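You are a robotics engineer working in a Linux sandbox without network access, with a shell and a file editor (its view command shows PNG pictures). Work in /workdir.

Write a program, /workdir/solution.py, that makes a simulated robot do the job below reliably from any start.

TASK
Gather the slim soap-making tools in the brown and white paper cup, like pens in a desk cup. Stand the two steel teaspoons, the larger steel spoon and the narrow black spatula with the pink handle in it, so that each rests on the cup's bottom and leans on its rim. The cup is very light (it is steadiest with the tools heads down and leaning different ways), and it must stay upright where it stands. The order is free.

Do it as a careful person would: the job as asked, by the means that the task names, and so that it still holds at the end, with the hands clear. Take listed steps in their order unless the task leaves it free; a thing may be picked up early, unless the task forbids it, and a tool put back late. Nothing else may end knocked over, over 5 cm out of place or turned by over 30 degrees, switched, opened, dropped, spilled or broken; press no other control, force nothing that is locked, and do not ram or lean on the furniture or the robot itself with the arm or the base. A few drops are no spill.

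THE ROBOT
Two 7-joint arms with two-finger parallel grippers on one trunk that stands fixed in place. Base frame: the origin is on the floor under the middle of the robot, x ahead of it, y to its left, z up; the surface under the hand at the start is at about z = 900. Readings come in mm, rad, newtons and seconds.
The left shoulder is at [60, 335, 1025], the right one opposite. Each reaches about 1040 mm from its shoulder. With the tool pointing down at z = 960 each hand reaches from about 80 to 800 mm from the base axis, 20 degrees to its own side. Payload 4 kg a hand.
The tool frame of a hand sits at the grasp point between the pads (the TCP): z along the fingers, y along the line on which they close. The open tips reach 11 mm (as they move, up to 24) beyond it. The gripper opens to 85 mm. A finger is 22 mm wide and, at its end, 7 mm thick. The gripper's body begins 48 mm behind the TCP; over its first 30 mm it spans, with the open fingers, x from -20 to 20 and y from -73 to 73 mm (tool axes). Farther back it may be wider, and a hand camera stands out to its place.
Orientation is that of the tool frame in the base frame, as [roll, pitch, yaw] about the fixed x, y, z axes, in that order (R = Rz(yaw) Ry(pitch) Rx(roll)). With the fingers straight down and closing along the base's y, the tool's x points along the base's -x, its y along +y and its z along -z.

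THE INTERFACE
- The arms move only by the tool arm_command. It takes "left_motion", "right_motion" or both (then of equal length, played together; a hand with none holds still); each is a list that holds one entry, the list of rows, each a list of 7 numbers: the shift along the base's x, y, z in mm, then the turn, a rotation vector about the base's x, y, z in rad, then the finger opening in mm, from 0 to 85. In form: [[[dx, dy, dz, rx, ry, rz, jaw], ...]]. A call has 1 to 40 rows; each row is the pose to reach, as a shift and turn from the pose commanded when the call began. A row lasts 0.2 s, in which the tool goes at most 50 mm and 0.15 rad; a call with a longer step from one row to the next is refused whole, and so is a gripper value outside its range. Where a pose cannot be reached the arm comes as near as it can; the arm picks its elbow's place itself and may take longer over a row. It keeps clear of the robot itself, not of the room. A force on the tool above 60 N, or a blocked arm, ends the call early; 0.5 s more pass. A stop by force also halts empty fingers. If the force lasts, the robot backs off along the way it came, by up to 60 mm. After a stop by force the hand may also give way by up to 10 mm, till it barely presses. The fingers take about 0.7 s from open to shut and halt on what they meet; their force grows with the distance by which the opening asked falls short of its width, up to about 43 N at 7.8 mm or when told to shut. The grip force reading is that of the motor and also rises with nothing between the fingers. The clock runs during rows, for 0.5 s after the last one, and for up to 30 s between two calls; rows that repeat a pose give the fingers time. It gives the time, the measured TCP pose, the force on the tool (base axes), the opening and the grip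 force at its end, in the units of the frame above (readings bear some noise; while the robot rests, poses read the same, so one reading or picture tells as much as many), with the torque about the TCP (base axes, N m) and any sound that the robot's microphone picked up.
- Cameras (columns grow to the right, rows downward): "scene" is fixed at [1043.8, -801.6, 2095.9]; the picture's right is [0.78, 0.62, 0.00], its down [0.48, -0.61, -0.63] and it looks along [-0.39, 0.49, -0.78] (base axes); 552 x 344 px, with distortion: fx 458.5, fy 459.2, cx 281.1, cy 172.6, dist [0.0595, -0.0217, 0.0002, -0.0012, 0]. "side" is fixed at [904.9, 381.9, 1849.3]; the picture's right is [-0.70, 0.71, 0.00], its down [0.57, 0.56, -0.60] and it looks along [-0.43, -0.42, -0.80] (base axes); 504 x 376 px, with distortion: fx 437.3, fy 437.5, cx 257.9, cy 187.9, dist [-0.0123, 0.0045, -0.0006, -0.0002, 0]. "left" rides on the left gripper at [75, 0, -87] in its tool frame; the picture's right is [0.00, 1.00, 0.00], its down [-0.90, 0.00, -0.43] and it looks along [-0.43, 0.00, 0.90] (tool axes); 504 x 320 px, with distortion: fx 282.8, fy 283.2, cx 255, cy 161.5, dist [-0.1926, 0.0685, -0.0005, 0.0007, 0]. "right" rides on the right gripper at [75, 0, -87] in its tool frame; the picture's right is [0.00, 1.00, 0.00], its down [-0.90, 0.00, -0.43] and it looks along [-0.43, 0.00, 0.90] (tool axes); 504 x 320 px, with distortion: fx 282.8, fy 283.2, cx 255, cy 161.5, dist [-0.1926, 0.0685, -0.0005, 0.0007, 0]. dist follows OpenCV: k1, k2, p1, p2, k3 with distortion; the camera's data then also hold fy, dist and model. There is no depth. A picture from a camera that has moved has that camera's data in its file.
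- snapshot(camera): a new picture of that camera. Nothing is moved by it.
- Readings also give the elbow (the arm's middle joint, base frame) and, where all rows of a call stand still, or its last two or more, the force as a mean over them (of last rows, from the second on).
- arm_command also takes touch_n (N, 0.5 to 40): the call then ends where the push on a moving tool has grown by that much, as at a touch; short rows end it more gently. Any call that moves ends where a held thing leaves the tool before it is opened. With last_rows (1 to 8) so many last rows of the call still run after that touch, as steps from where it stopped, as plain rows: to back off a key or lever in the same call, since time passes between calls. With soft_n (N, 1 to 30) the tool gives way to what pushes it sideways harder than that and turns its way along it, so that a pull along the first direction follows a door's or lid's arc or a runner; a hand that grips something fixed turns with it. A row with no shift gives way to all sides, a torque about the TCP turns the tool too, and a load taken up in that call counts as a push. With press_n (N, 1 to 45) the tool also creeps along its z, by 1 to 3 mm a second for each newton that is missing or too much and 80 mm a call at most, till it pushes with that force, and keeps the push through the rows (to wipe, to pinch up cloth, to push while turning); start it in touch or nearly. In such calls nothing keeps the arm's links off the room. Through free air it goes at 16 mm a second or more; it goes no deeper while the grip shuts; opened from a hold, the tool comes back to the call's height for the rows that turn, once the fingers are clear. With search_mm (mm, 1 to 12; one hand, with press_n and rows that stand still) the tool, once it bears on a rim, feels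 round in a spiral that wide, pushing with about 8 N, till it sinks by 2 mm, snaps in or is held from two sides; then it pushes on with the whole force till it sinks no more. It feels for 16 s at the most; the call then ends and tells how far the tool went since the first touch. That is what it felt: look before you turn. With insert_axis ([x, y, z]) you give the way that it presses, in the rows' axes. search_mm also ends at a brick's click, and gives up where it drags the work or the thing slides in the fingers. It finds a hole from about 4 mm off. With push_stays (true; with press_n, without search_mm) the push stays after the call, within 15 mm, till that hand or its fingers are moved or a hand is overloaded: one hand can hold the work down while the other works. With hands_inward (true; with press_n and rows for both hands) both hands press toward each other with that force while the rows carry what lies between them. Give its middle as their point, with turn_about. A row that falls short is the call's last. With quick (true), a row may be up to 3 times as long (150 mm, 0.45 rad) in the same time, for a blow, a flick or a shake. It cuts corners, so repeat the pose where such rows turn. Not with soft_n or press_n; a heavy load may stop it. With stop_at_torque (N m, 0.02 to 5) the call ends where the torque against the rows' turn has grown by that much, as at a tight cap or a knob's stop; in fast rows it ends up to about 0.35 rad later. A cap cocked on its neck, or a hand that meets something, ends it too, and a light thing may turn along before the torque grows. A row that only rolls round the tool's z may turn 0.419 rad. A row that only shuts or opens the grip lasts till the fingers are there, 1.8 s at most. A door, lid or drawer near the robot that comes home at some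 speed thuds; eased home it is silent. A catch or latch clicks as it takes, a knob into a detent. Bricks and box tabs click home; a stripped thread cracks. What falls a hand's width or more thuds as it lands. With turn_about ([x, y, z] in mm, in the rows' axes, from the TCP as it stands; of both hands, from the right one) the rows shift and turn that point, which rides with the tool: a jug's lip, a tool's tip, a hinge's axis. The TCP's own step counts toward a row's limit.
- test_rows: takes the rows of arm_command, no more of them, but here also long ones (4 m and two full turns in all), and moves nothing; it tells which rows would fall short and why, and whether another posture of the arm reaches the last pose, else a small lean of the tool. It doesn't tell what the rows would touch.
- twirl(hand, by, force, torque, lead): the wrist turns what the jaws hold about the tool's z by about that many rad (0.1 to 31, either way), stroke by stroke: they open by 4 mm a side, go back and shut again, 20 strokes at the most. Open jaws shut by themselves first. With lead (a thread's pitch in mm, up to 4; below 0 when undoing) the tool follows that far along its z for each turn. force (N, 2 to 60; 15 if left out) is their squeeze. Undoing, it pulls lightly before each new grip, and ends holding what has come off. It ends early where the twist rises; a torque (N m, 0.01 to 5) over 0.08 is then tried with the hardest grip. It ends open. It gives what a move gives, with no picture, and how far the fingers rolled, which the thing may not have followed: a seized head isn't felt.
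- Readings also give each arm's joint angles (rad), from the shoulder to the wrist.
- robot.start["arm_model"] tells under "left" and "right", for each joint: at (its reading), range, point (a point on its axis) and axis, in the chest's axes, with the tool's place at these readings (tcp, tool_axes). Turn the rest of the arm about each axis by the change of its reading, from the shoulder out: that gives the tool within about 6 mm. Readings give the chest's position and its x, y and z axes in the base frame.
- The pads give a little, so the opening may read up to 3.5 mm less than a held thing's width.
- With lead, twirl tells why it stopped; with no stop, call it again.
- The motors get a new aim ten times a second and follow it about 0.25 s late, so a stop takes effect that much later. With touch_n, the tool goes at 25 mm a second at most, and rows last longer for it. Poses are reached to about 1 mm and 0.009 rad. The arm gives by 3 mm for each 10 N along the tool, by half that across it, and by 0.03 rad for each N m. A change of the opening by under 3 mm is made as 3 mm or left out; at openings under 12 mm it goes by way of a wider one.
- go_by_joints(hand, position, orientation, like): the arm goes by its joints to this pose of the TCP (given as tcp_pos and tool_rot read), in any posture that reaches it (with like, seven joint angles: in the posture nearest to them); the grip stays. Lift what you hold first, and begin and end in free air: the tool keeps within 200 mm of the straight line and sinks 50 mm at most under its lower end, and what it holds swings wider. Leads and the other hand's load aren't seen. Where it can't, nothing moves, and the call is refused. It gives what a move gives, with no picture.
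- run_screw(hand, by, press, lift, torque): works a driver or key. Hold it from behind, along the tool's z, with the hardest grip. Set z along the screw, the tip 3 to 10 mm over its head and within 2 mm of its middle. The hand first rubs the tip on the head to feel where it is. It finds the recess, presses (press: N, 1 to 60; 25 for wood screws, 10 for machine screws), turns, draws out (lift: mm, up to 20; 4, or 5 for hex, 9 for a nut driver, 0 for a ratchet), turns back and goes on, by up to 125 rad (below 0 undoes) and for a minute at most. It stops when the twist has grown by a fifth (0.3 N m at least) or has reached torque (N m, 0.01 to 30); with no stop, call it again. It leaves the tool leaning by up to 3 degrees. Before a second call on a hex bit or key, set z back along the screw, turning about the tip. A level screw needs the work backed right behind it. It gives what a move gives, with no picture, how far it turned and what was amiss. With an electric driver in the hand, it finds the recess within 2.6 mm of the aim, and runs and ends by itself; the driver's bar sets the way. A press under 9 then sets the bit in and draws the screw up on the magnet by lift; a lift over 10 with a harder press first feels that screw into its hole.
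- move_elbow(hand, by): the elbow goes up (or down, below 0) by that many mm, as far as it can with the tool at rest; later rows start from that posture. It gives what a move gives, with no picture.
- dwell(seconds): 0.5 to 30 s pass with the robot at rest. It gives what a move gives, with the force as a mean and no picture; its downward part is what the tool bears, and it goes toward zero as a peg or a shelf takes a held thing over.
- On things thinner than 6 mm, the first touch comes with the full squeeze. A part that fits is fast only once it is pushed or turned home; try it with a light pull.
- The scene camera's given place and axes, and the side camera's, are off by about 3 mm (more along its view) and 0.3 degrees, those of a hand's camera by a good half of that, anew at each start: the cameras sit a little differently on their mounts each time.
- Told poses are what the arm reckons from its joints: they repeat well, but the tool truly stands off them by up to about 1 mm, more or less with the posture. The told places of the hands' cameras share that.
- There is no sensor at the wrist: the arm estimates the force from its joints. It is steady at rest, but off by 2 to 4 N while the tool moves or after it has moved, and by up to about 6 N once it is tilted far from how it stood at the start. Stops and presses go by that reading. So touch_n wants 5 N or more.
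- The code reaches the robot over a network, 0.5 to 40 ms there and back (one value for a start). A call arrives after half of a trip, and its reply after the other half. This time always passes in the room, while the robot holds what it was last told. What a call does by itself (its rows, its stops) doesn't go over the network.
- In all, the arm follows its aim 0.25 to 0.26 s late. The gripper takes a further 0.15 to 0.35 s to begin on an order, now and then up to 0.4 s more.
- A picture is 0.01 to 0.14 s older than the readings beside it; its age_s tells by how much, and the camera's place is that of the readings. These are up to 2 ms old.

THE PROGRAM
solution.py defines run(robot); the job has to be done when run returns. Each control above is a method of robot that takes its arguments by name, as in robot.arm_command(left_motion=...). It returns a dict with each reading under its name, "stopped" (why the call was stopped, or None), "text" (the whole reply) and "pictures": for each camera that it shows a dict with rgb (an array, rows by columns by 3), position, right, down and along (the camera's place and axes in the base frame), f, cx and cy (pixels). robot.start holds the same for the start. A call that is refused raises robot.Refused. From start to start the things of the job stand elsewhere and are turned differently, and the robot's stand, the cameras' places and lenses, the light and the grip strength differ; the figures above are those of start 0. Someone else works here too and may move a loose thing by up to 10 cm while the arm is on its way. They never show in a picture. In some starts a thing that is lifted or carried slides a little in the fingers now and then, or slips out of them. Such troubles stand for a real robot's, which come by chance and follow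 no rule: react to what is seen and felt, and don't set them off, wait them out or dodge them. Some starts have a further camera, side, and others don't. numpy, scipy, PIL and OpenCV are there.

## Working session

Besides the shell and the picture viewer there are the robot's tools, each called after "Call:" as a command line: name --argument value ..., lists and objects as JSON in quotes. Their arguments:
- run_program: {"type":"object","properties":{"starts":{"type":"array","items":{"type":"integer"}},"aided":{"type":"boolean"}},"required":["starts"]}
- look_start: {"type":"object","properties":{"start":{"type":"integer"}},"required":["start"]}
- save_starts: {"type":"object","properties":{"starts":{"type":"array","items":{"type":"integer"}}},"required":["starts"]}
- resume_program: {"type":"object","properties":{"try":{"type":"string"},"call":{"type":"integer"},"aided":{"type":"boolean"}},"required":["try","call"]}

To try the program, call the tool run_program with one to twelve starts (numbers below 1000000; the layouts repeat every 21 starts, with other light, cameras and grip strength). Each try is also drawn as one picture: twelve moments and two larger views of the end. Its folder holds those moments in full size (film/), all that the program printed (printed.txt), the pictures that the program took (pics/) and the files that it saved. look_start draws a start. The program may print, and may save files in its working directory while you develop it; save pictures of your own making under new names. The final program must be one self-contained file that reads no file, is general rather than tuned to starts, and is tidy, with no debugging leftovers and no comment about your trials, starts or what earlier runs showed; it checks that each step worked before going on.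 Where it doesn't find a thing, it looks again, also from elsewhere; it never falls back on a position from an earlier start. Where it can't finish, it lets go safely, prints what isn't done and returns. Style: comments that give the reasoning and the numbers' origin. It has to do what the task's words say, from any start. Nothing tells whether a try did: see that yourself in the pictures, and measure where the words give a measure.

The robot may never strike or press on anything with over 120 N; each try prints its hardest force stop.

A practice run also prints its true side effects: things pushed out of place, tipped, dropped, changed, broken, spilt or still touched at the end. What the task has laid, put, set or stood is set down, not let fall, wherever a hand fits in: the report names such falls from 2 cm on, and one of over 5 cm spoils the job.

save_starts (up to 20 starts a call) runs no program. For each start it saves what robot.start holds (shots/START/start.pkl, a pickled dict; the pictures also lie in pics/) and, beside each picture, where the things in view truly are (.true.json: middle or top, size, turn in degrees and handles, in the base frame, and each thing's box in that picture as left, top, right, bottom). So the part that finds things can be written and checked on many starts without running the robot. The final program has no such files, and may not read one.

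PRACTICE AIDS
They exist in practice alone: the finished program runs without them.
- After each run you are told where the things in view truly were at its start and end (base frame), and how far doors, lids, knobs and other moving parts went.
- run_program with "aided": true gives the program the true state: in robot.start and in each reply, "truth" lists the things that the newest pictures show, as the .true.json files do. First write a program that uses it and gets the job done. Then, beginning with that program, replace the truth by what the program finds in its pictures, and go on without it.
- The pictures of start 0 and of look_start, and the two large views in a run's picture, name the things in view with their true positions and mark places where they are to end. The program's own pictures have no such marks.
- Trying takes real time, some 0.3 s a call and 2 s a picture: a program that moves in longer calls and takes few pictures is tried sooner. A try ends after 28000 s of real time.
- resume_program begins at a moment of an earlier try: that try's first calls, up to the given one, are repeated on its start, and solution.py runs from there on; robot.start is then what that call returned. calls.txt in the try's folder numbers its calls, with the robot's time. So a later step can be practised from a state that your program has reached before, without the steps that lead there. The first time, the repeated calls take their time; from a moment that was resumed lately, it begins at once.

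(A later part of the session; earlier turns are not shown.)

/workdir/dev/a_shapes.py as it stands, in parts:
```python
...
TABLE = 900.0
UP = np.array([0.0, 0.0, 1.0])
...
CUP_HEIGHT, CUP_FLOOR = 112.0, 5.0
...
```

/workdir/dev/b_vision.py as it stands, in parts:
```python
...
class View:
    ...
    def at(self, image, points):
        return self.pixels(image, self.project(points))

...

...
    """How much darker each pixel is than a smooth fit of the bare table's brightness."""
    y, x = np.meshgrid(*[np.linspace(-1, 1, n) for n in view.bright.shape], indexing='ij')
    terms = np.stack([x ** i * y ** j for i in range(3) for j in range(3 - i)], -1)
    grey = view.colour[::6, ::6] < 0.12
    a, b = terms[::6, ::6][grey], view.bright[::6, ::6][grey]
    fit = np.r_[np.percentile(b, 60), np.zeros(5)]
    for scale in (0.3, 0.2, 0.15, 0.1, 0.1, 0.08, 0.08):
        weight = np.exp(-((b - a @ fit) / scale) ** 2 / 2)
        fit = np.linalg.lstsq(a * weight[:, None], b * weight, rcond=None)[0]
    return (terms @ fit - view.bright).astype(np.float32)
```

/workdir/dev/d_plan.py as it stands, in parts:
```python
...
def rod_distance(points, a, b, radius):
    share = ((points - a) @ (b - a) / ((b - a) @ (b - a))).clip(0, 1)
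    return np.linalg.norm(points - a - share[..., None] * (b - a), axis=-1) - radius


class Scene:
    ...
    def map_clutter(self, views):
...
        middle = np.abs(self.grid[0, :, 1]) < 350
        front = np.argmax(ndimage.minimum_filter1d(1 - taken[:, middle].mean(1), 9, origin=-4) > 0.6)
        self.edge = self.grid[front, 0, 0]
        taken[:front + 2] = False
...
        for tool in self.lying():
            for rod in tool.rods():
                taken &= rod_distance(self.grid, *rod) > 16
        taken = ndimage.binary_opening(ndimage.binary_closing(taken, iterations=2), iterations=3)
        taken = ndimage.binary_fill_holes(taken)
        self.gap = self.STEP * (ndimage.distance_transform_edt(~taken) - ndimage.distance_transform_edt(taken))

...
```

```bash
                    options.append((plan_pick(self.scene, arm, tool, grasp, tool.spot)[0] + abs(tilt) / 80 + 0.2 * (camera < 0), arm, grasp))
        return sorted(options, key=lambda option: option[0])

    def see_cup(self, view):
        place, sureness = fit_cup(view, self.scene.cup)
        if sureness < 0.25:
            sureness, place = find_cup(view)
            place, sureness = fit_cup(view, place)
        if sureness < 0.25:
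            raise Setback('the cup does not show where it stood')
        self.debug('cup', place, sureness)
        self.scene.cup = place

    def stand(self, arm, slot):
        """Carry the held tool to the cup and stand it in its slot."""
        scene, tool = self.scene, arm.tool
        cost, path, q, twist = plan_entry(scene, arm, slot, arm.grasp)
        self.debug('entry', cost, q, twist, path[0][:3, 3])
        if not np.isfinite(cost):
            raise Setback('the cup is out of reach')
        self.travel(arm, path[0], q)
        view = arm.view()
        self.see_cup(view)
        arm.grasp, quality, x = fit_held(view, tool.shape, arm.pose, arm.grasp)
        self.debug('held', x, quality, arm)
        cost, path, q, twist = plan_entry(scene, arm, slot, arm.grasp, here=True)
        out = moved(path[3], -80 * path[3][:3, 2])
        if not np.isfinite(cost) or not arm.reaches(*path[1:], out):
            raise Setback('the slot is out of reach that way')
        arm.glide(path[1], step=25)
        self.debug('over', fit_held(arm.view(), tool.shape, arm.pose, arm.grasp)[1:], arm)
        touched = arm.glide(path[2], moved(path[3], 10 * UP), step=5, touch=True) or arm.glide(path[3], step=2, touch=True)
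        short = arm.pose[2, 3] - path[3][2, 3]
        self.debug('down', touched, short, arm, path[3] @ np.linalg.inv(arm.grasp))
        if short > 8:
            arm.glide(*([path[2]] if short < 45 else []), path[1], path[0], step=15)
            raise Setback(f'the {tool.shape.name} met something on its way down')
        arm.tool, tool.stands = None, slot.tool_pose(scene.cup, twist, 0, 0)
        arm.grip(arm.opening + 7, 3)
        self.debug('released')
        arm.glide(moved(path[3], -35 * path[3][:3, 2]), step=8)
        arm.glide(out, path[0], step=25)
        self.see_cup(arm.view())
        self.debug('after')

    def fill(self, slot):
        """One step toward having a tool in the slot; True once it stands there."""
        scene = self.scene
        tools = [tool for tool in scene.tools if tool.shape is slot.shape and tool.stands is None]
        if not any(tool.seen for tool in tools):
            self.search(tools[0])
        tools = [tool for tool in tools if tool.seen]
        if not tools:
            raise Setback(f'no {slot.shape.name} is to be seen')
        picks = lambda tool, arm, tilt: plan_pick(scene, arm, tool, grasp_at(tool.shape.holds[0], tilt), tool.spot)[0]
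        cost, arm, tilt, tool = min(((*plan, tool) for tool in tools for plan in direct_plans(scene, self.arms, tool, slot, picks)),
                                    key=lambda plan: plan[0])
        easiest = min(min(entry_costs(scene, other, slot).values()) for other in self.arms)
        if not np.isfinite(easiest):
            raise Setback('the cup is out of reach')
        other, loose = min(((tool, self.any_picks(tool)[0][0]) for tool in tools), key=lambda pair: pair[1])
        self.debug('fill', slot.shape.name, cost, arm.side, tilt, 'else', easiest, loose)
        if cost > easiest + loose + REGRASP_COST or not np.isfinite(cost):
            self.regrasp(other, slot)
            return False
        self.pick(arm, tool, grasp_at(tool.shape.holds[0], tilt))
        self.stand(arm, slot)
        return True

    def recover(self):
        """After a setback: fingers free and hands up, and what is held laid down."""
        for arm in self.arms:
            if arm.tool:
                cost, spot = plan_rest(self.scene, arm, arm.tool, arm.grasp, [])
                self.lay(arm, spot)
            elif arm not in self.parked:
                if arm.jaw < PICK_JAW and arm.pose[2, 3] < TABLE + 60:
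                    arm.grip(PICK_JAW)
                if arm.pose[2, 3] < TABLE + 160:
                    arm.glide(moved(arm.pose, 40 * UP))
                    rises = np.concatenate([pick_paths(arm, moved(arm.pose, -60 * UP)[None], ease, pull)[:, 0]
                                            for ease in (0, 0.4, 0.8) for pull in (0, 70)])
                    for rise in rises[np.argsort(crowding(self.scene.clearance(arm.body(rises)), 40), kind='stable')]:
                        if arm.reaches(rise):
                            arm.glide(rise)
                            break

    def work(self):
        self.survey()
        self.debug('survey')
        if self.scene.cup is None:
            return
        slots = plan_layout(self.scene, self.arms)
        self.debug('layout', [(s.azimuth, s.lean) for s in slots])
        for slot in slots:
            for _ in range(10):
                try:
                    self.recover() if _ else None
                    if self.fill(slot):
                        break
                except Setback as why:
                    print(why)
                    self.debug('setback', why)
                    if sum(tool.stands is not None for tool in self.scene.tools) > slots.index(slot):
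                        break
        self.recover()
        for arm in self.arms:
            if arm not in self.parked:
                self.park(arm)

    def debug(self, *a):
        pass


def run(robot):
    Job(robot).work()
E
python - <<'E'
s=open('a_shapes.py').read()
s=s.replace("CAMERA_PLACE = np.array([75.0, 0.0, -87.0])\n","""CAMERA_PLACE = np.array([75.0, 0.0, -87.0])
CAMERA_AXES = np.array([[0, 1, 0], [-0.902, 0, -0.431], [-0.431, 0, 0.902]])
PAD_CLEAR = 0.8
PICK_JAW = 26
TOUCH_BACK = 1.8
REGRASP_COST = 3.0
""")
open('a_shapes.py','w').write(s)
E
cat > z_dev.py <<'E'


# ---- development hooks ----
import pickle, sys, time, traceback
np.set_printoptions(precision=1, suppress=True, linewidth=220)
_LOG = open('log.txt', 'w'); _SHOTS = []; _TRUTH = {}; _T = [0]; _W0 = time.time()
_NAMES = {'mica spoon': TEASPOON, 'teaspoon': TEASPOON, 'spoon': SPOON, 'silicone spatula': SPATULA}
def _log(*a): print('%6.1f' % _T[0], *[round(float(x), 2) if isinstance(x, (float, np.floating)) else x for x in a], file=_LOG, flush=True)
class _Spy:
    def __init__(s, r): s._r = r; s.start = r.start; s.Refused = r.Refused; s.st = r.start
    def __getattr__(s, n):
        f = getattr(s._r, n)
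        def g(**kw):
            try: rep = f(**kw)
            except s._r.Refused as e: _log('REFUSED', n, e); raise
            if 'time' in rep and n != 'test_rows': _T[0] = rep['time']
            if 'left_tcp_pos' in rep: s.st = rep
            for t in rep.get('truth') or []: _TRUTH[t['name']] = t
            if n == 'snapshot':
                c = kw['camera']; fr = sys._getframe(2)
                _SHOTS.append(dict(tag=fr.f_code.co_name, cam=c, t=_T[0], pic=rep['pictures'][c], truth=rep.get('truth'),
                                   st={k: v for k, v in s.st.items() if k not in ('pictures', 'text', 'truth', 'arm_model')}))
            if n == 'test_rows' and 'fall short' in rep['text']: _log('TEST', rep['text'][:300])
            if n != 'test_rows' and (rep.get('stopped') or 'short' in rep.get('text', '')): _log('STOP', n, (rep.get('stopped') or rep['text'])[:90])
            return rep
        return g
def _state(job):
    cup = _TRUTH.get('used paper cup')
    if not cup: return ''
    o = f"cup {cup['centre'][:2]} tilt {cup['tilt']}"
    for n in _NAMES:
        t = _TRUTH.get(n)
        if t and np.hypot(*np.subtract(t['centre'], cup['centre'])[:2]) < 75:
            d = np.subtract(t['centre'], [*cup['centre'][:2], 905]); o += f" | {n[:4]} r{np.hypot(*d[:2]):.0f} az{bearing(d):.0f} z{d[2]:.0f} foot{t['foot_top_z'][0]-905:.0f} t{t['tilt']}"
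    return o
def _dbg(job, tag, *a):
    a = list(a); arm = next((x for x in a if isinstance(x, Arm)), None)
    if arm:
        a = [x for x in a if x is not arm]; a += [arm.side, 'open', arm.opening]
        if tag == 'shut': arm.view(); _SHOTS[-1]['tag'] = 'shut'
        if tag == 'down': a[2] = apply(a[2], np.array([[0, 0, arm.tool.shape.top.max() / 2]]))[0]
        else: _SHOTS[-1].update(tag=tag, grasp=arm.grasp, shape=arm.tool.shape.name, mount=arm.mount)
        T = arm.pose @ np.linalg.inv(arm.grasp); c = apply(T, np.array([[0, 0, {TEASPOON: 7, SPOON: 9.2, SPATULA: 4}[arm.tool.shape]]]))[0]
        ts = [_TRUTH[n] for n in _NAMES if _NAMES[n] is arm.tool.shape and n in _TRUTH]
        if ts:
            t = min(ts, key=lambda t: np.linalg.norm(t['centre'] - c)); a += ['true-est(tool axes)', T[:3, :3].T @ (t['centre'] - c), 'tilt', t['tilt'] - np.degrees(np.arccos(T[2, 2]))]
        a += ['q', arm.joints]
    if tag == 'cup' and 'used paper cup' in _TRUTH: a += ['err', a[0] - _TRUTH['used paper cup']['centre'][:2]]
    if tag in ('down', 'released', 'after'): a += ['\n           ' + _state(job)]
    if tag == 'survey':
        sc = job.scene; a += ['cup', sc.cup, 'edge', sc.edge, [(t.shape.name[:3], None if t.spot is None else t.spot.round().tolist()) for t in sc.tools]]
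        pickle.dump(dict(gap=sc.gap, cup=sc.cup, edge=sc.edge, spots=[t.spot for t in sc.tools]), open('scene.pkl', 'wb'))
    _log(tag, *a, '#%d' % (len(_SHOTS) - 1))
Job.debug = _dbg
_route = plan_route
def plan_route(scene, arm, goal):
    r = _route(scene, arm, goal)
    if not r[1] or r[2] > 0: _log('route via', arm.side, 'lack', r[2], arm.joints, r[0], goal)
    return r
_fit = fit_tool
def fit_tool(view, shape, spot, spread=4.0):
    r = _fit(view, shape, spot, spread)
    if sys._getframe(1).f_code.co_name == 'watch':
        ts = [np.array([*t['centre'][:2], t['yaw'] + 180 * (shape is SPATULA)]) for n, t in _TRUTH.items() if _NAMES.get(n) is shape]
        e = min((np.r_[(r[0] - t)[:2], wrap(r[0][2] - t[2])] for t in ts), key=lambda e: np.hypot(*e[:2])) if ts else None
        _SHOTS[-1].update(shape=shape.name, guess=spot); _log('  watch', r[0], 'q', r[1], 'err', e, '#%d' % (len(_SHOTS) - 1))
    return r
_run = run
def run(robot):
    spy = _Spy(robot)
    try: _run(spy)
    except Exception: _log(traceback.format_exc()); print(traceback.format_exc()[-600:])
    finally:
        _log('END real %.0f' % (time.time() - _W0), _state(None)); pickle.dump(_SHOTS, open('shots.pkl', 'wb'))
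E
cat > build.sh <<'E'
cd /workdir/dev; cat a_shapes.py b_vision.py c_arm.py d_plan.py e_job.py > core.py; cat core.py z_dev.py > ../solution.py
E
sh build.sh
sed -i "s#exec(open('/workdir/dev/a_shapes.py').read()+open('/workdir/dev/b_vision.py').read())#exec(open('/workdir/dev/core.py').read())#" data.py
cat > t11.py <<'E'
from data import *
import collections,types
V=collections.defaultdict(list);F=collections.defaultdict(list)
for run,i,s,sh,v in views('011*',('survey','fixed','cup')): (F if sh['tag']=='fixed' else V)[s].append(v)
ims=[]
for s in V:
    job=Job(types.SimpleNamespace(start=load(s))); sc=job.scene; t0=time.time()
    su,sc.cup=max((find_cup(v) for v in V[s]+F[s]),key=lambda f:f[0]); job.spot_tools(V[s]); sc.map_clutter(V[s]+F[s])
    print(s,'%.1fs'%(time.time()-t0),'cup',su,sc.cup,[t.spot for t in sc.tools],sc.edge)
    im=np.dstack([(sc.gap*2+80).clip(0,255).astype(np.uint8)]*3); im[sc.gap<=0]=(120,0,0)
    for t in sc.lying():
        for r in t.rods(): im[rod_distance(sc.grid,*r)<6]=(0,0,255)
    im[np.linalg.norm(sc.grid[...,:2]-sc.cup,axis=-1)<45]=(0,200,0)
    ims.append(im[::-1,::-1].copy())
    t0=time.time(); slots=plan_layout(sc,job.arms); print('  layout %.1fs'%(time.time()-t0),[(x.azimuth,x.lean) for x in slots])
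    for slot in slots:
        for tool in sc.tools:
            if tool.shape is not slot.shape: continue
            t0=time.time()
            picks = lambda tool, arm, tilt: plan_pick(sc, arm, tool, grasp_at(tool.shape.holds[0], tilt), tool.spot)[0]
            c,arm,tilt=min(direct_plans(sc,job.arms,tool,slot,picks),key=lambda p:p[0]); a=job.any_picks(tool)[0]
            E=[min(entry_costs(sc,x,slot).items(),key=lambda i:i[1]) for x in job.arms]
            k=int(E[1][1]<E[0][1]); e=plan_entry(sc,job.arms[k],slot,grasp_at(slot.shape.holds[0],E[k][0]))
            r=plan_rest(sc,a[1],tool,a[2],[(job.arms[k],*E[k])])
            print('   ',tool.shape.name,'direct %.1f'%c,arm.side,tilt,'any %.1f'%a[0],a[1].side,'%.0f'%np.degrees(np.arcsin(a[2][0,2])),'entry',np.array(E).ravel(),'%.1f'%e[0],e[1][0][:3,3].round(),'rest %.1f'%r[0],r[1],'%.1fs'%(time.time()-t0))
mont(ims,'m.png',3,1.8)
E
python t11.py
```

```text
0 14.8s cup 0.681276662009103 [480.     6.61] [array([585.29, 158.44,   8.42]), array([499.89, 267.53, 177.52]), array([ 559.92, -404.39,   58.02]), array([ 849.41, -115.01,  233.61])] 375.0
  layout 2.1s [(np.float64(-32.0), np.float64(-38.0)), (np.float64(9.0), np.float64(19.0)), (np.float64(-16.0), np.float64(-202.0)), (np.float64(2.0), np.float64(-91.0))]
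    teaspoon direct 0.1 right 32 any 0.2 left 0 entry [32.    0.29 32.    0.  ] 2.2 [ 367.  -32. 1127.] rest 0.4 [580. 150.   0.] 0.6s
    teaspoon direct 6.3 left 26 any 0.2 left 0 entry [32.    0.29 32.    0.  ] 2.2 [ 367.  -32. 1127.] rest 0.7 [530. 300.  60.] 0.6s
    teaspoon direct 0.1 left 32 any 0.2 left 0 entry [32.  0. 32.  0.] 2.1 [ 391.   87. 1127.] rest 0.5 [580. 150.   0.] 0.6s
    teaspoon direct 5.6 left 26 any 0.2 left 0 entry [32.  0. 32.  0.] 2.1 [ 391.   87. 1127.] rest 0.7 [530. 300.  60.] 0.6s
    larger spoon direct 0.1 right 38 any 0.1 right 0 entry [44.    0.61 38.    0.  ] 2.4 [ 349.  -69. 1164.] rest 0.4 [ 580. -400.   60.] 0.7s
    spatula direct inf left 35 any 1.0 right -54 entry [35.    0.   35.    0.15] 2.6 [ 409.  113. 1179.] rest 2.0 [ 480. -300.  -90.] 0.7s
15 11.7s cup 0.8638722555977958 [ 870.38 -115.85] [array([410.42, 127.8 , 201.95]), array([664.8 ,  98.7 , 115.01]), array([ 434.75, -395.58,  120.33]), array([ 568.58, -340.68,   79.08])] 320.0
  layout 2.0s [(np.float64(-42.0), np.float64(-48.0)), (np.float64(-1.0), np.float64(9.0)), (np.float64(-26.0), np.float64(-212.0)), (np.float64(-8.0), np.float64(-101.0))]
    teaspoon direct 0.7 left 26 any 0.1 left 0 entry [26.    0.42 26.    1.1 ] 3.3 [ 672.  -83. 1116.] rest 0.8 [ 480.  100. -120.] 0.8s
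    teaspoon direct inf left 32 any 2.2 left 0 entry [26.    0.42 26.    1.1 ] 3.3 [ 672.  -83. 1116.] rest 0.8 [580.  50.  60.] 0.8s
    teaspoon direct 1.7 left 26 any 0.1 left 0 entry [26.    1.46 32.    0.  ] 2.7 [ 729. -222. 1143.] rest 0.5 [480. 100. 120.] 0.8s
    teaspoon direct inf left 32 any 2.2 left 0 entry [26.    1.46 32.    0.  ] 2.7 [ 729. -222. 1143.] rest 0.3 [580.  50. 120.] 0.8s
    larger spoon direct 0.3 right 32 any 0.0 right 0 entry [38.    0.19 32.    0.15] 3.0 [ 659. -151. 1174.] rest 0.8 [ 430. -400.   90.] 0.7s
    spatula direct 0.1 right 35 any 0.1 right 0 entry [23.    1.5  35.    0.03] 3.0 [ 680. -214. 1174.] rest 0.4 [ 580. -300.   90.] 0.9s
3 10.6s cup 0.9395828928266253 [883.69   4.6 ] [array([628.78,  86.32, 343.46]), array([668.28,  -6.33, 353.22]), array([ 605.96, -185.99,  187.19]), array([ 612.12, -323.8 ,  328.67])] 420.0
  layout 2.2s [(np.float64(-32.0), np.float64(-38.0)), (np.float64(9.0), np.float64(19.0)), (np.float64(-16.0), np.float64(-202.0)), (np.float64(2.0), np.float64(-91.0))]
    teaspoon direct 0.5 left 26 any 0.2 left 0 entry [32.    0.41 32.     inf] 3.5 [ 708.  -14. 1143.] rest 0.6 [630. 100.   0.] 0.7s
    teaspoon direct 0.5 left 26 any 0.3 left 15 entry [32.    0.41 32.     inf] 3.5 [ 708.  -14. 1143.] rest 0.6 [630. -50.   0.] 0.6s
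    teaspoon direct 0.5 right 32 any 0.2 left 0 entry [26.    0.69 26.    0.37] 3.0 [ 763. -124. 1143.] rest 0.6 [630. 100.   0.] 0.6s
    teaspoon direct 0.5 right 26 any 0.3 left 15 entry [26.    0.69 26.    0.37] 3.0 [ 763. -124. 1143.] rest 0.6 [630. -50.   0.] 0.6s
    larger spoon direct inf left 38 any 0.4 right 0 entry [38.    0.13 32.    0.41] 3.6 [ 681.  -66. 1174.] rest 0.8 [ 630. -200.  -30.] 0.6s
    spatula direct 0.2 right 35 any 0.1 right 0 entry [23.    0.74 35.    0.02] 3.1 [ 713. -125. 1174.] rest 0.6 [ 630. -350.   30.] 0.7s
4 12.2s cup 0.9649868011474609 [745.4  -58.88] [array([511.21, -85.24,  89.56]), array([559.06, 192.33, 153.86]), array([ 622.71, -421.08,  235.9 ]), array([ 749.86, -232.9 ,  196.21])] 420.0
  layout 2.5s [(np.float64(-8.0), np.float64(-2.0)), (np.float64(-49.0), np.float64(-59.0)), (np.float64(-24.0), np.float64(162.0)), (np.float64(-42.0), np.float64(51.0))]
    teaspoon direct 0.1 right 32 any 0.1 right 0 entry [32.  0. 32.  0.] 2.3 [ 684.   44. 1127.] rest 0.4 [580.   0.  60.] 0.9s
    teaspoon direct inf left 32 any 0.3 left 0 entry [32.  0. 32.  0.] 2.3 [ 684.   44. 1127.] rest 0.4 [580. 200.  90.] 0.9s
    teaspoon direct 1.0 right 26 any 0.1 right 0 entry [32.    0.   26.    0.89] 2.4 [ 626.  -63. 1127.] rest 0.4 [580.   0.  60.] 0.7s
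    teaspoon direct inf left 32 any 0.3 left 0 entry [32.    0.   26.    0.89] 2.4 [ 626.  -63. 1127.] rest 0.4 [580. 200.  90.] 0.8s
    larger spoon direct 1.3 right 26 any 0.2 right 0 entry [38.    0.14 38.    0.  ] 2.4 [ 606. -115. 1164.] rest 0.6 [ 630. -450.  -90.] 0.8s
    spatula direct inf left 35 any 0.5 right -15 entry [35.  0. 35. inf] 3.2 [ 698.  150. 1174.] rest 1.1 [ 580. -200.  -90.] 0.8s
5 17.0s cup 0.9320700509207589 [ 598.99 -101.76] [array([520.32, 143.29, 326.8 ]), array([559.14,  23.12, 197.87]), array([ 545.27, -281.24,  179.92]), array([ 815.65, -138.58,  210.59])] 325.0
  layout 2.2s [(np.float64(-82.0), np.float64(-88.0)), (np.float64(-41.0), np.float64(-31.0)), (np.float64(-66.0), np.float64(-252.0)), (np.float64(-48.0), np.float64(-141.0))]
    teaspoon direct 0.3 left 26 any 0.1 left 0 entry [32.   0.  26.   2.1] 2.3 [ 496.  -40. 1127.] rest 0.4 [530. 200. -60.] 0.8s
    teaspoon direct inf left 32 any 0.6 left 0 entry [32.   0.  26.   2.1] 2.3 [ 496.  -40. 1127.] rest 0.5 [480.   0. -90.] 0.7s
    teaspoon direct 0.3 right 32 any 0.1 left 0 entry [32.    0.09 32.    0.  ] 2.1 [ 481. -123. 1127.] rest 0.3 [530. 150. -30.] 0.7s
    teaspoon direct inf left 32 any 0.6 left 0 entry [32.    0.09 32.    0.  ] 2.1 [ 481. -123. 1127.] rest 0.7 [480.  50. -30.] 0.7s
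    larger spoon direct inf left 38 any 0.4 right 0 entry [38.    0.   32.    1.26] 2.5 [ 457.  -50. 1164.] rest 0.7 [ 530. -300.  -60.] 0.7s
    spatula direct inf left 35 any 2.8 right -30 entry [35.    0.11 35.    0.  ] 2.9 [ 448.  -96. 1164.] rest 1.6 [430.   0.  90.] 0.7s
8 15.0s cup 0.9577737535749163 [675.11 100.35] [array([541.88, 134.91,  69.34]), array([477.7 , 313.72, 331.6 ]), array([549.15, -50.54,  84.83]), array([889.97, -43.42, 174.61])] 375.0
  layout 2.1s [(np.float64(-32.0), np.float64(-38.0)), (np.float64(9.0), np.float64(19.0)), (np.float64(-16.0), np.float64(-202.0)), (np.float64(2.0), np.float64(-91.0))]
    teaspoon direct 0.4 left 26 any 0.1 left 0 entry [32.    0.1  26.    0.82] 2.4 [ 661.  219. 1127.] rest 0.5 [530. 150.  60.] 0.6s
    teaspoon direct 0.6 left 26 any 0.1 left 0 entry [32.    0.1  26.    0.82] 2.4 [ 661.  219. 1127.] rest 0.7 [530. 350. -60.] 0.6s
    teaspoon direct 0.2 right 26 any 0.1 left 0 entry [32.  0. 32.  0.] 2.1 [ 586.  180. 1127.] rest 0.4 [530. 150.  60.] 0.6s
    teaspoon direct 0.6 left 26 any 0.1 left 0 entry [32.  0. 32.  0.] 2.1 [ 586.  180. 1127.] rest 0.6 [530. 350. -60.] 0.6s
    larger spoon direct 0.1 right 38 any 0.0 right 0 entry [38.    0.11 38.    0.  ] 2.4 [ 544.   25. 1164.] rest 0.2 [ 580. -100.   90.] 0.8s
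    spatula direct inf left 35 any 4.3 right -42 entry [35.  0. 35.  0.] 2.7 [ 545.  -28. 1201.] rest 1.2 [ 630. -150.  -90.] 0.7s
```

View /workdir/dev/m.png

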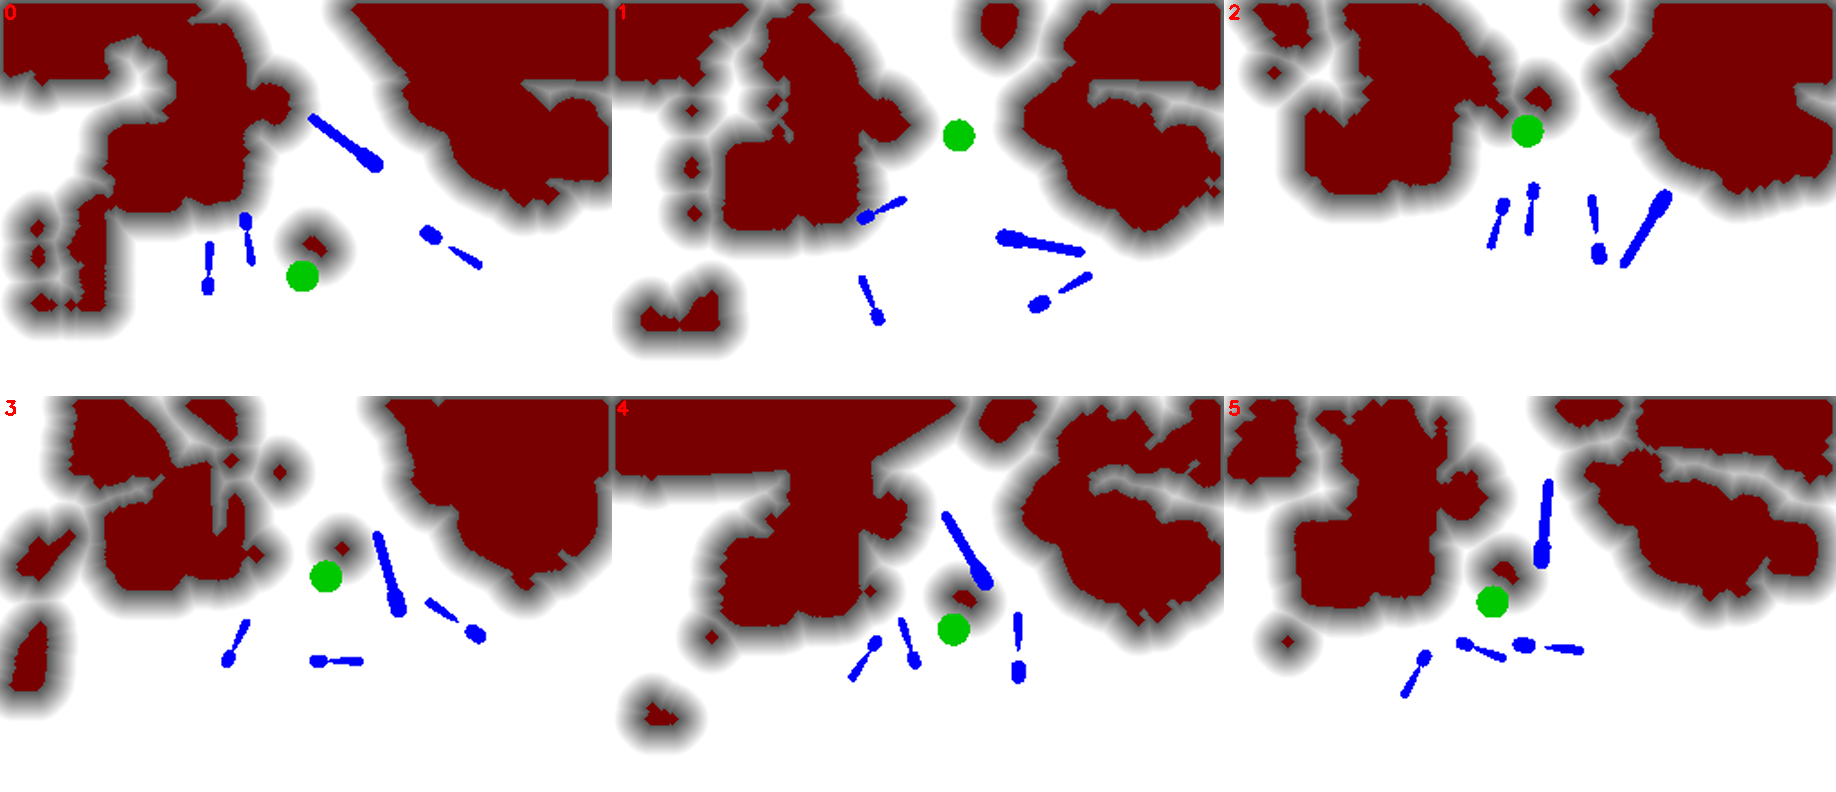

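```bash
cd /workdir/dev; python - <<'E'
s=open('d_plan.py').read()
old=s[s.index("        unlike = np.ma.masked_invalid"):s.index("        middle = np.abs(self.grid")]
s=s.replace(old,"""        foot, layers = np.r_[self.cup, TABLE], []
        for view in views:
            beyond = view.pos + (foot + CUP_HEIGHT * UP - view.pos) / (1 - CUP_HEIGHT / (view.pos[2] - TABLE))
            layer = np.array([view.at(image, self.grid) for image in (shade(view), view.colour)])
            layers.append(np.where(rod_distance(self.grid, foot, beyond, 62) > 0, layer, np.nan))
        from_cup = np.linalg.norm(self.grid - foot, axis=-1)
        dark, coloured = np.ma.median(np.ma.masked_invalid(layers), axis=0).filled(np.nan) > 0.12
        unseen = np.isnan(layers).all((0, 1)) & (from_cup > 160)
        taken = dark | ndimage.binary_opening(coloured, np.ones((9, 9))) | unseen
""").replace("taken &= np.linalg.norm(self.grid[..., :2] - self.cup, axis=-1) > 75","taken &= from_cup > 80")
open('d_plan.py','w').write(s)
s=open('b_vision.py').read()
s=s.replace("def unlike_table(view):","def shade(view):").replace('"""How far each pixel is from bare table: darker than the smooth fit of the table\'s brightness, or coloured."""','"""How much darker each pixel is than a smooth fit of the bare table\'s brightness."""').replace("np.maximum(terms @ fit - view.bright, view.colour).astype(np.float32)","(terms @ fit - view.bright).astype(np.float32)")
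open('b_vision.py','w').write(s)
E
sh build.sh
```

```text
(no output)
```

Call:
run_program --starts '[0,2]' --aided true

```text
start 0: the program ran to its end; ended at 668 s after 842 calls; force stops 0; side effects: none; picture: runs/012_start0/film.png
truly, at the start (base frame, mm): mica spoon middle [499.0, 267.0, 907.0], turned 177.0 degrees; teaspoon middle [585.0, 158.0, 907.0], turned 9.0 degrees; spoon middle [559.0, -403.0, 909.0], turned 58.0 degrees; silicone spatula middle [848.0, -112.0, 904.0], turned 54.0 degrees; used paper cup middle [483.0, 6.0, 956.0], turned 163.0 degrees
truly, at the end (base frame, mm): mica spoon middle [499.0, 267.0, 907.0], turned 177.0 degrees; teaspoon middle [507.0, -12.0, 974.0], turned 163.0 degrees; spoon middle [451.0, 15.0, 998.0], turned -21.0 degrees; silicone spatula middle [629.0, -303.0, 904.0], turned 89.0 degrees; used paper cup middle [483.0, 6.0, 956.0], turned 164.0 degrees; nozzle cap middle [704.0, -632.0, 1061.0], turned -70.0 degrees; titanium dioxide bottle middle [704.0, -632.0, 975.0], turned -70.0 degrees
truly, parts that move: digital scale tare button slides from 0 (shut) to 2 (open) mm: -0 at the start, -0 to -0 on the way, -0 at the end; timer dial turns from 0 (shut) to 355 (open) degrees: 0 at the start, 0 to 0 on the way, 0 at the end
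the teaspoon does not keep still
the teaspoon does not keep still
the teaspoon does not keep still
the teaspoon does not keep still
the teaspoon does not keep still
the teaspoon does not keep still
the teaspoon does not keep still
the teaspoon does not keep still
the teaspoon does not keep still
the teaspoon does not keep still
the spatula does not keep still
the spatula does not keep still
the spatula does not keep still
the spatula does not keep still
the spatula does not keep still
the spatula does not keep still
the spatula does not keep still
the spatula does not keep still
the spatula does not keep still

start 2: the program ran to its end; ended at 288 s after 167 calls; force stops 0; side effects: none; picture: runs/012_start2/film.png
truly, at the start (base frame, mm): mica spoon middle [490.0, 205.0, 907.0], turned -55.0 degrees; used cup top [751.0, 51.0, 905.0], turned 125.0 degrees; teaspoon middle [538.0, -66.0, 907.0], turned 138.0 degrees; spoon middle [516.0, -242.0, 909.0], turned 99.0 degrees; silicone spatula middle [683.0, -236.0, 904.0], turned 153.0 degrees; used paper cup middle [751.0, 51.0, 956.0], turned 125.0 degrees
truly, at the end (base frame, mm): mica spoon middle [768.0, 52.0, 972.0], turned -137.0 degrees; used cup top [744.0, 45.0, 905.0], turned 124.0 degrees; teaspoon middle [754.0, 73.0, 974.0], turned -117.0 degrees; spoon middle [724.0, 19.0, 998.0], turned 72.0 degrees; silicone spatula middle [734.0, 79.0, 1019.0], turned 97.0 degrees; used paper cup middle [744.0, 45.0, 956.0], turned 124.0 degrees; nozzle cap middle [704.0, -632.0, 1061.0], turned -70.0 degrees; titanium dioxide bottle middle [704.0, -632.0, 975.0], turned -70.0 degrees; digital scale tare button middle [694.0, 380.0, 919.0], slid to -0.0 (shut 0.0, open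 2.0)
truly, parts that move: digital scale tare button slides from 0 (shut) to 2 (open) mm: -0 at the start, -0 to -0 on the way, -0 at the end; timer dial turns from 0 (shut) to 355 (open) degrees: 0 at the start, 0 to 0 on the way, 0 at the end
the fingers did not close on the handle of the teaspoon
```

```bash
cd /workdir; ls dev runs | head -100; wc -l dev/*.py | tail -40
```

```text
dev:
a_shapes.py
b_vision.py
build.sh
c_arm.py
common.py
core.py
d_plan.py
data.py
e_job.py
exp1.py
exp2.py
exp_base.py
geo0.py
kin0.py
m.png
m2.png
mont.py
o1.txt
o2.txt
opt.py
opt2.py
reach.py
scenes0.png
scenes1.png
t1.py
t10.py
t11.py
t2.py
t3.py
t4.py
t5.py
t6.py
t7.py
t8.py
t9.py
tol.py
v0.py
z_dev.py

runs:
003_start0
004_start0
005_start0
006_start0
007_start10
008_start1
008_start10
008_start14
008_start2
008_start3
008_start7
009_start2
010_start2
011_start0
011_start15
011_start3
011_start4
011_start5
011_start8
012_start0
012_start2
   129 dev/a_shapes.py
   224 dev/b_vision.py
   171 dev/c_arm.py
    36 dev/common.py
  1114 dev/core.py
   282 dev/d_plan.py
    29 dev/data.py
   308 dev/e_job.py
    36 dev/exp1.py
    37 dev/exp2.py
    92 dev/exp_base.py
    43 dev/geo0.py
    37 dev/kin0.py
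    15 dev/mont.py
    31 dev/opt.py
    32 dev/opt2.py
    27 dev/reach.py
    13 dev/t1.py
    11 dev/t10.py
    26 dev/t11.py
    17 dev/t2.py
    36 dev/t3.py
    35 dev/t4.py
    13 dev/t5.py
     8 dev/t6.py
    16 dev/t7.py
     8 dev/t8.py
    22 dev/t9.py
    19 dev/tol.py
    53 dev/v0.py
    74 dev/z_dev.py
  2994 total
```

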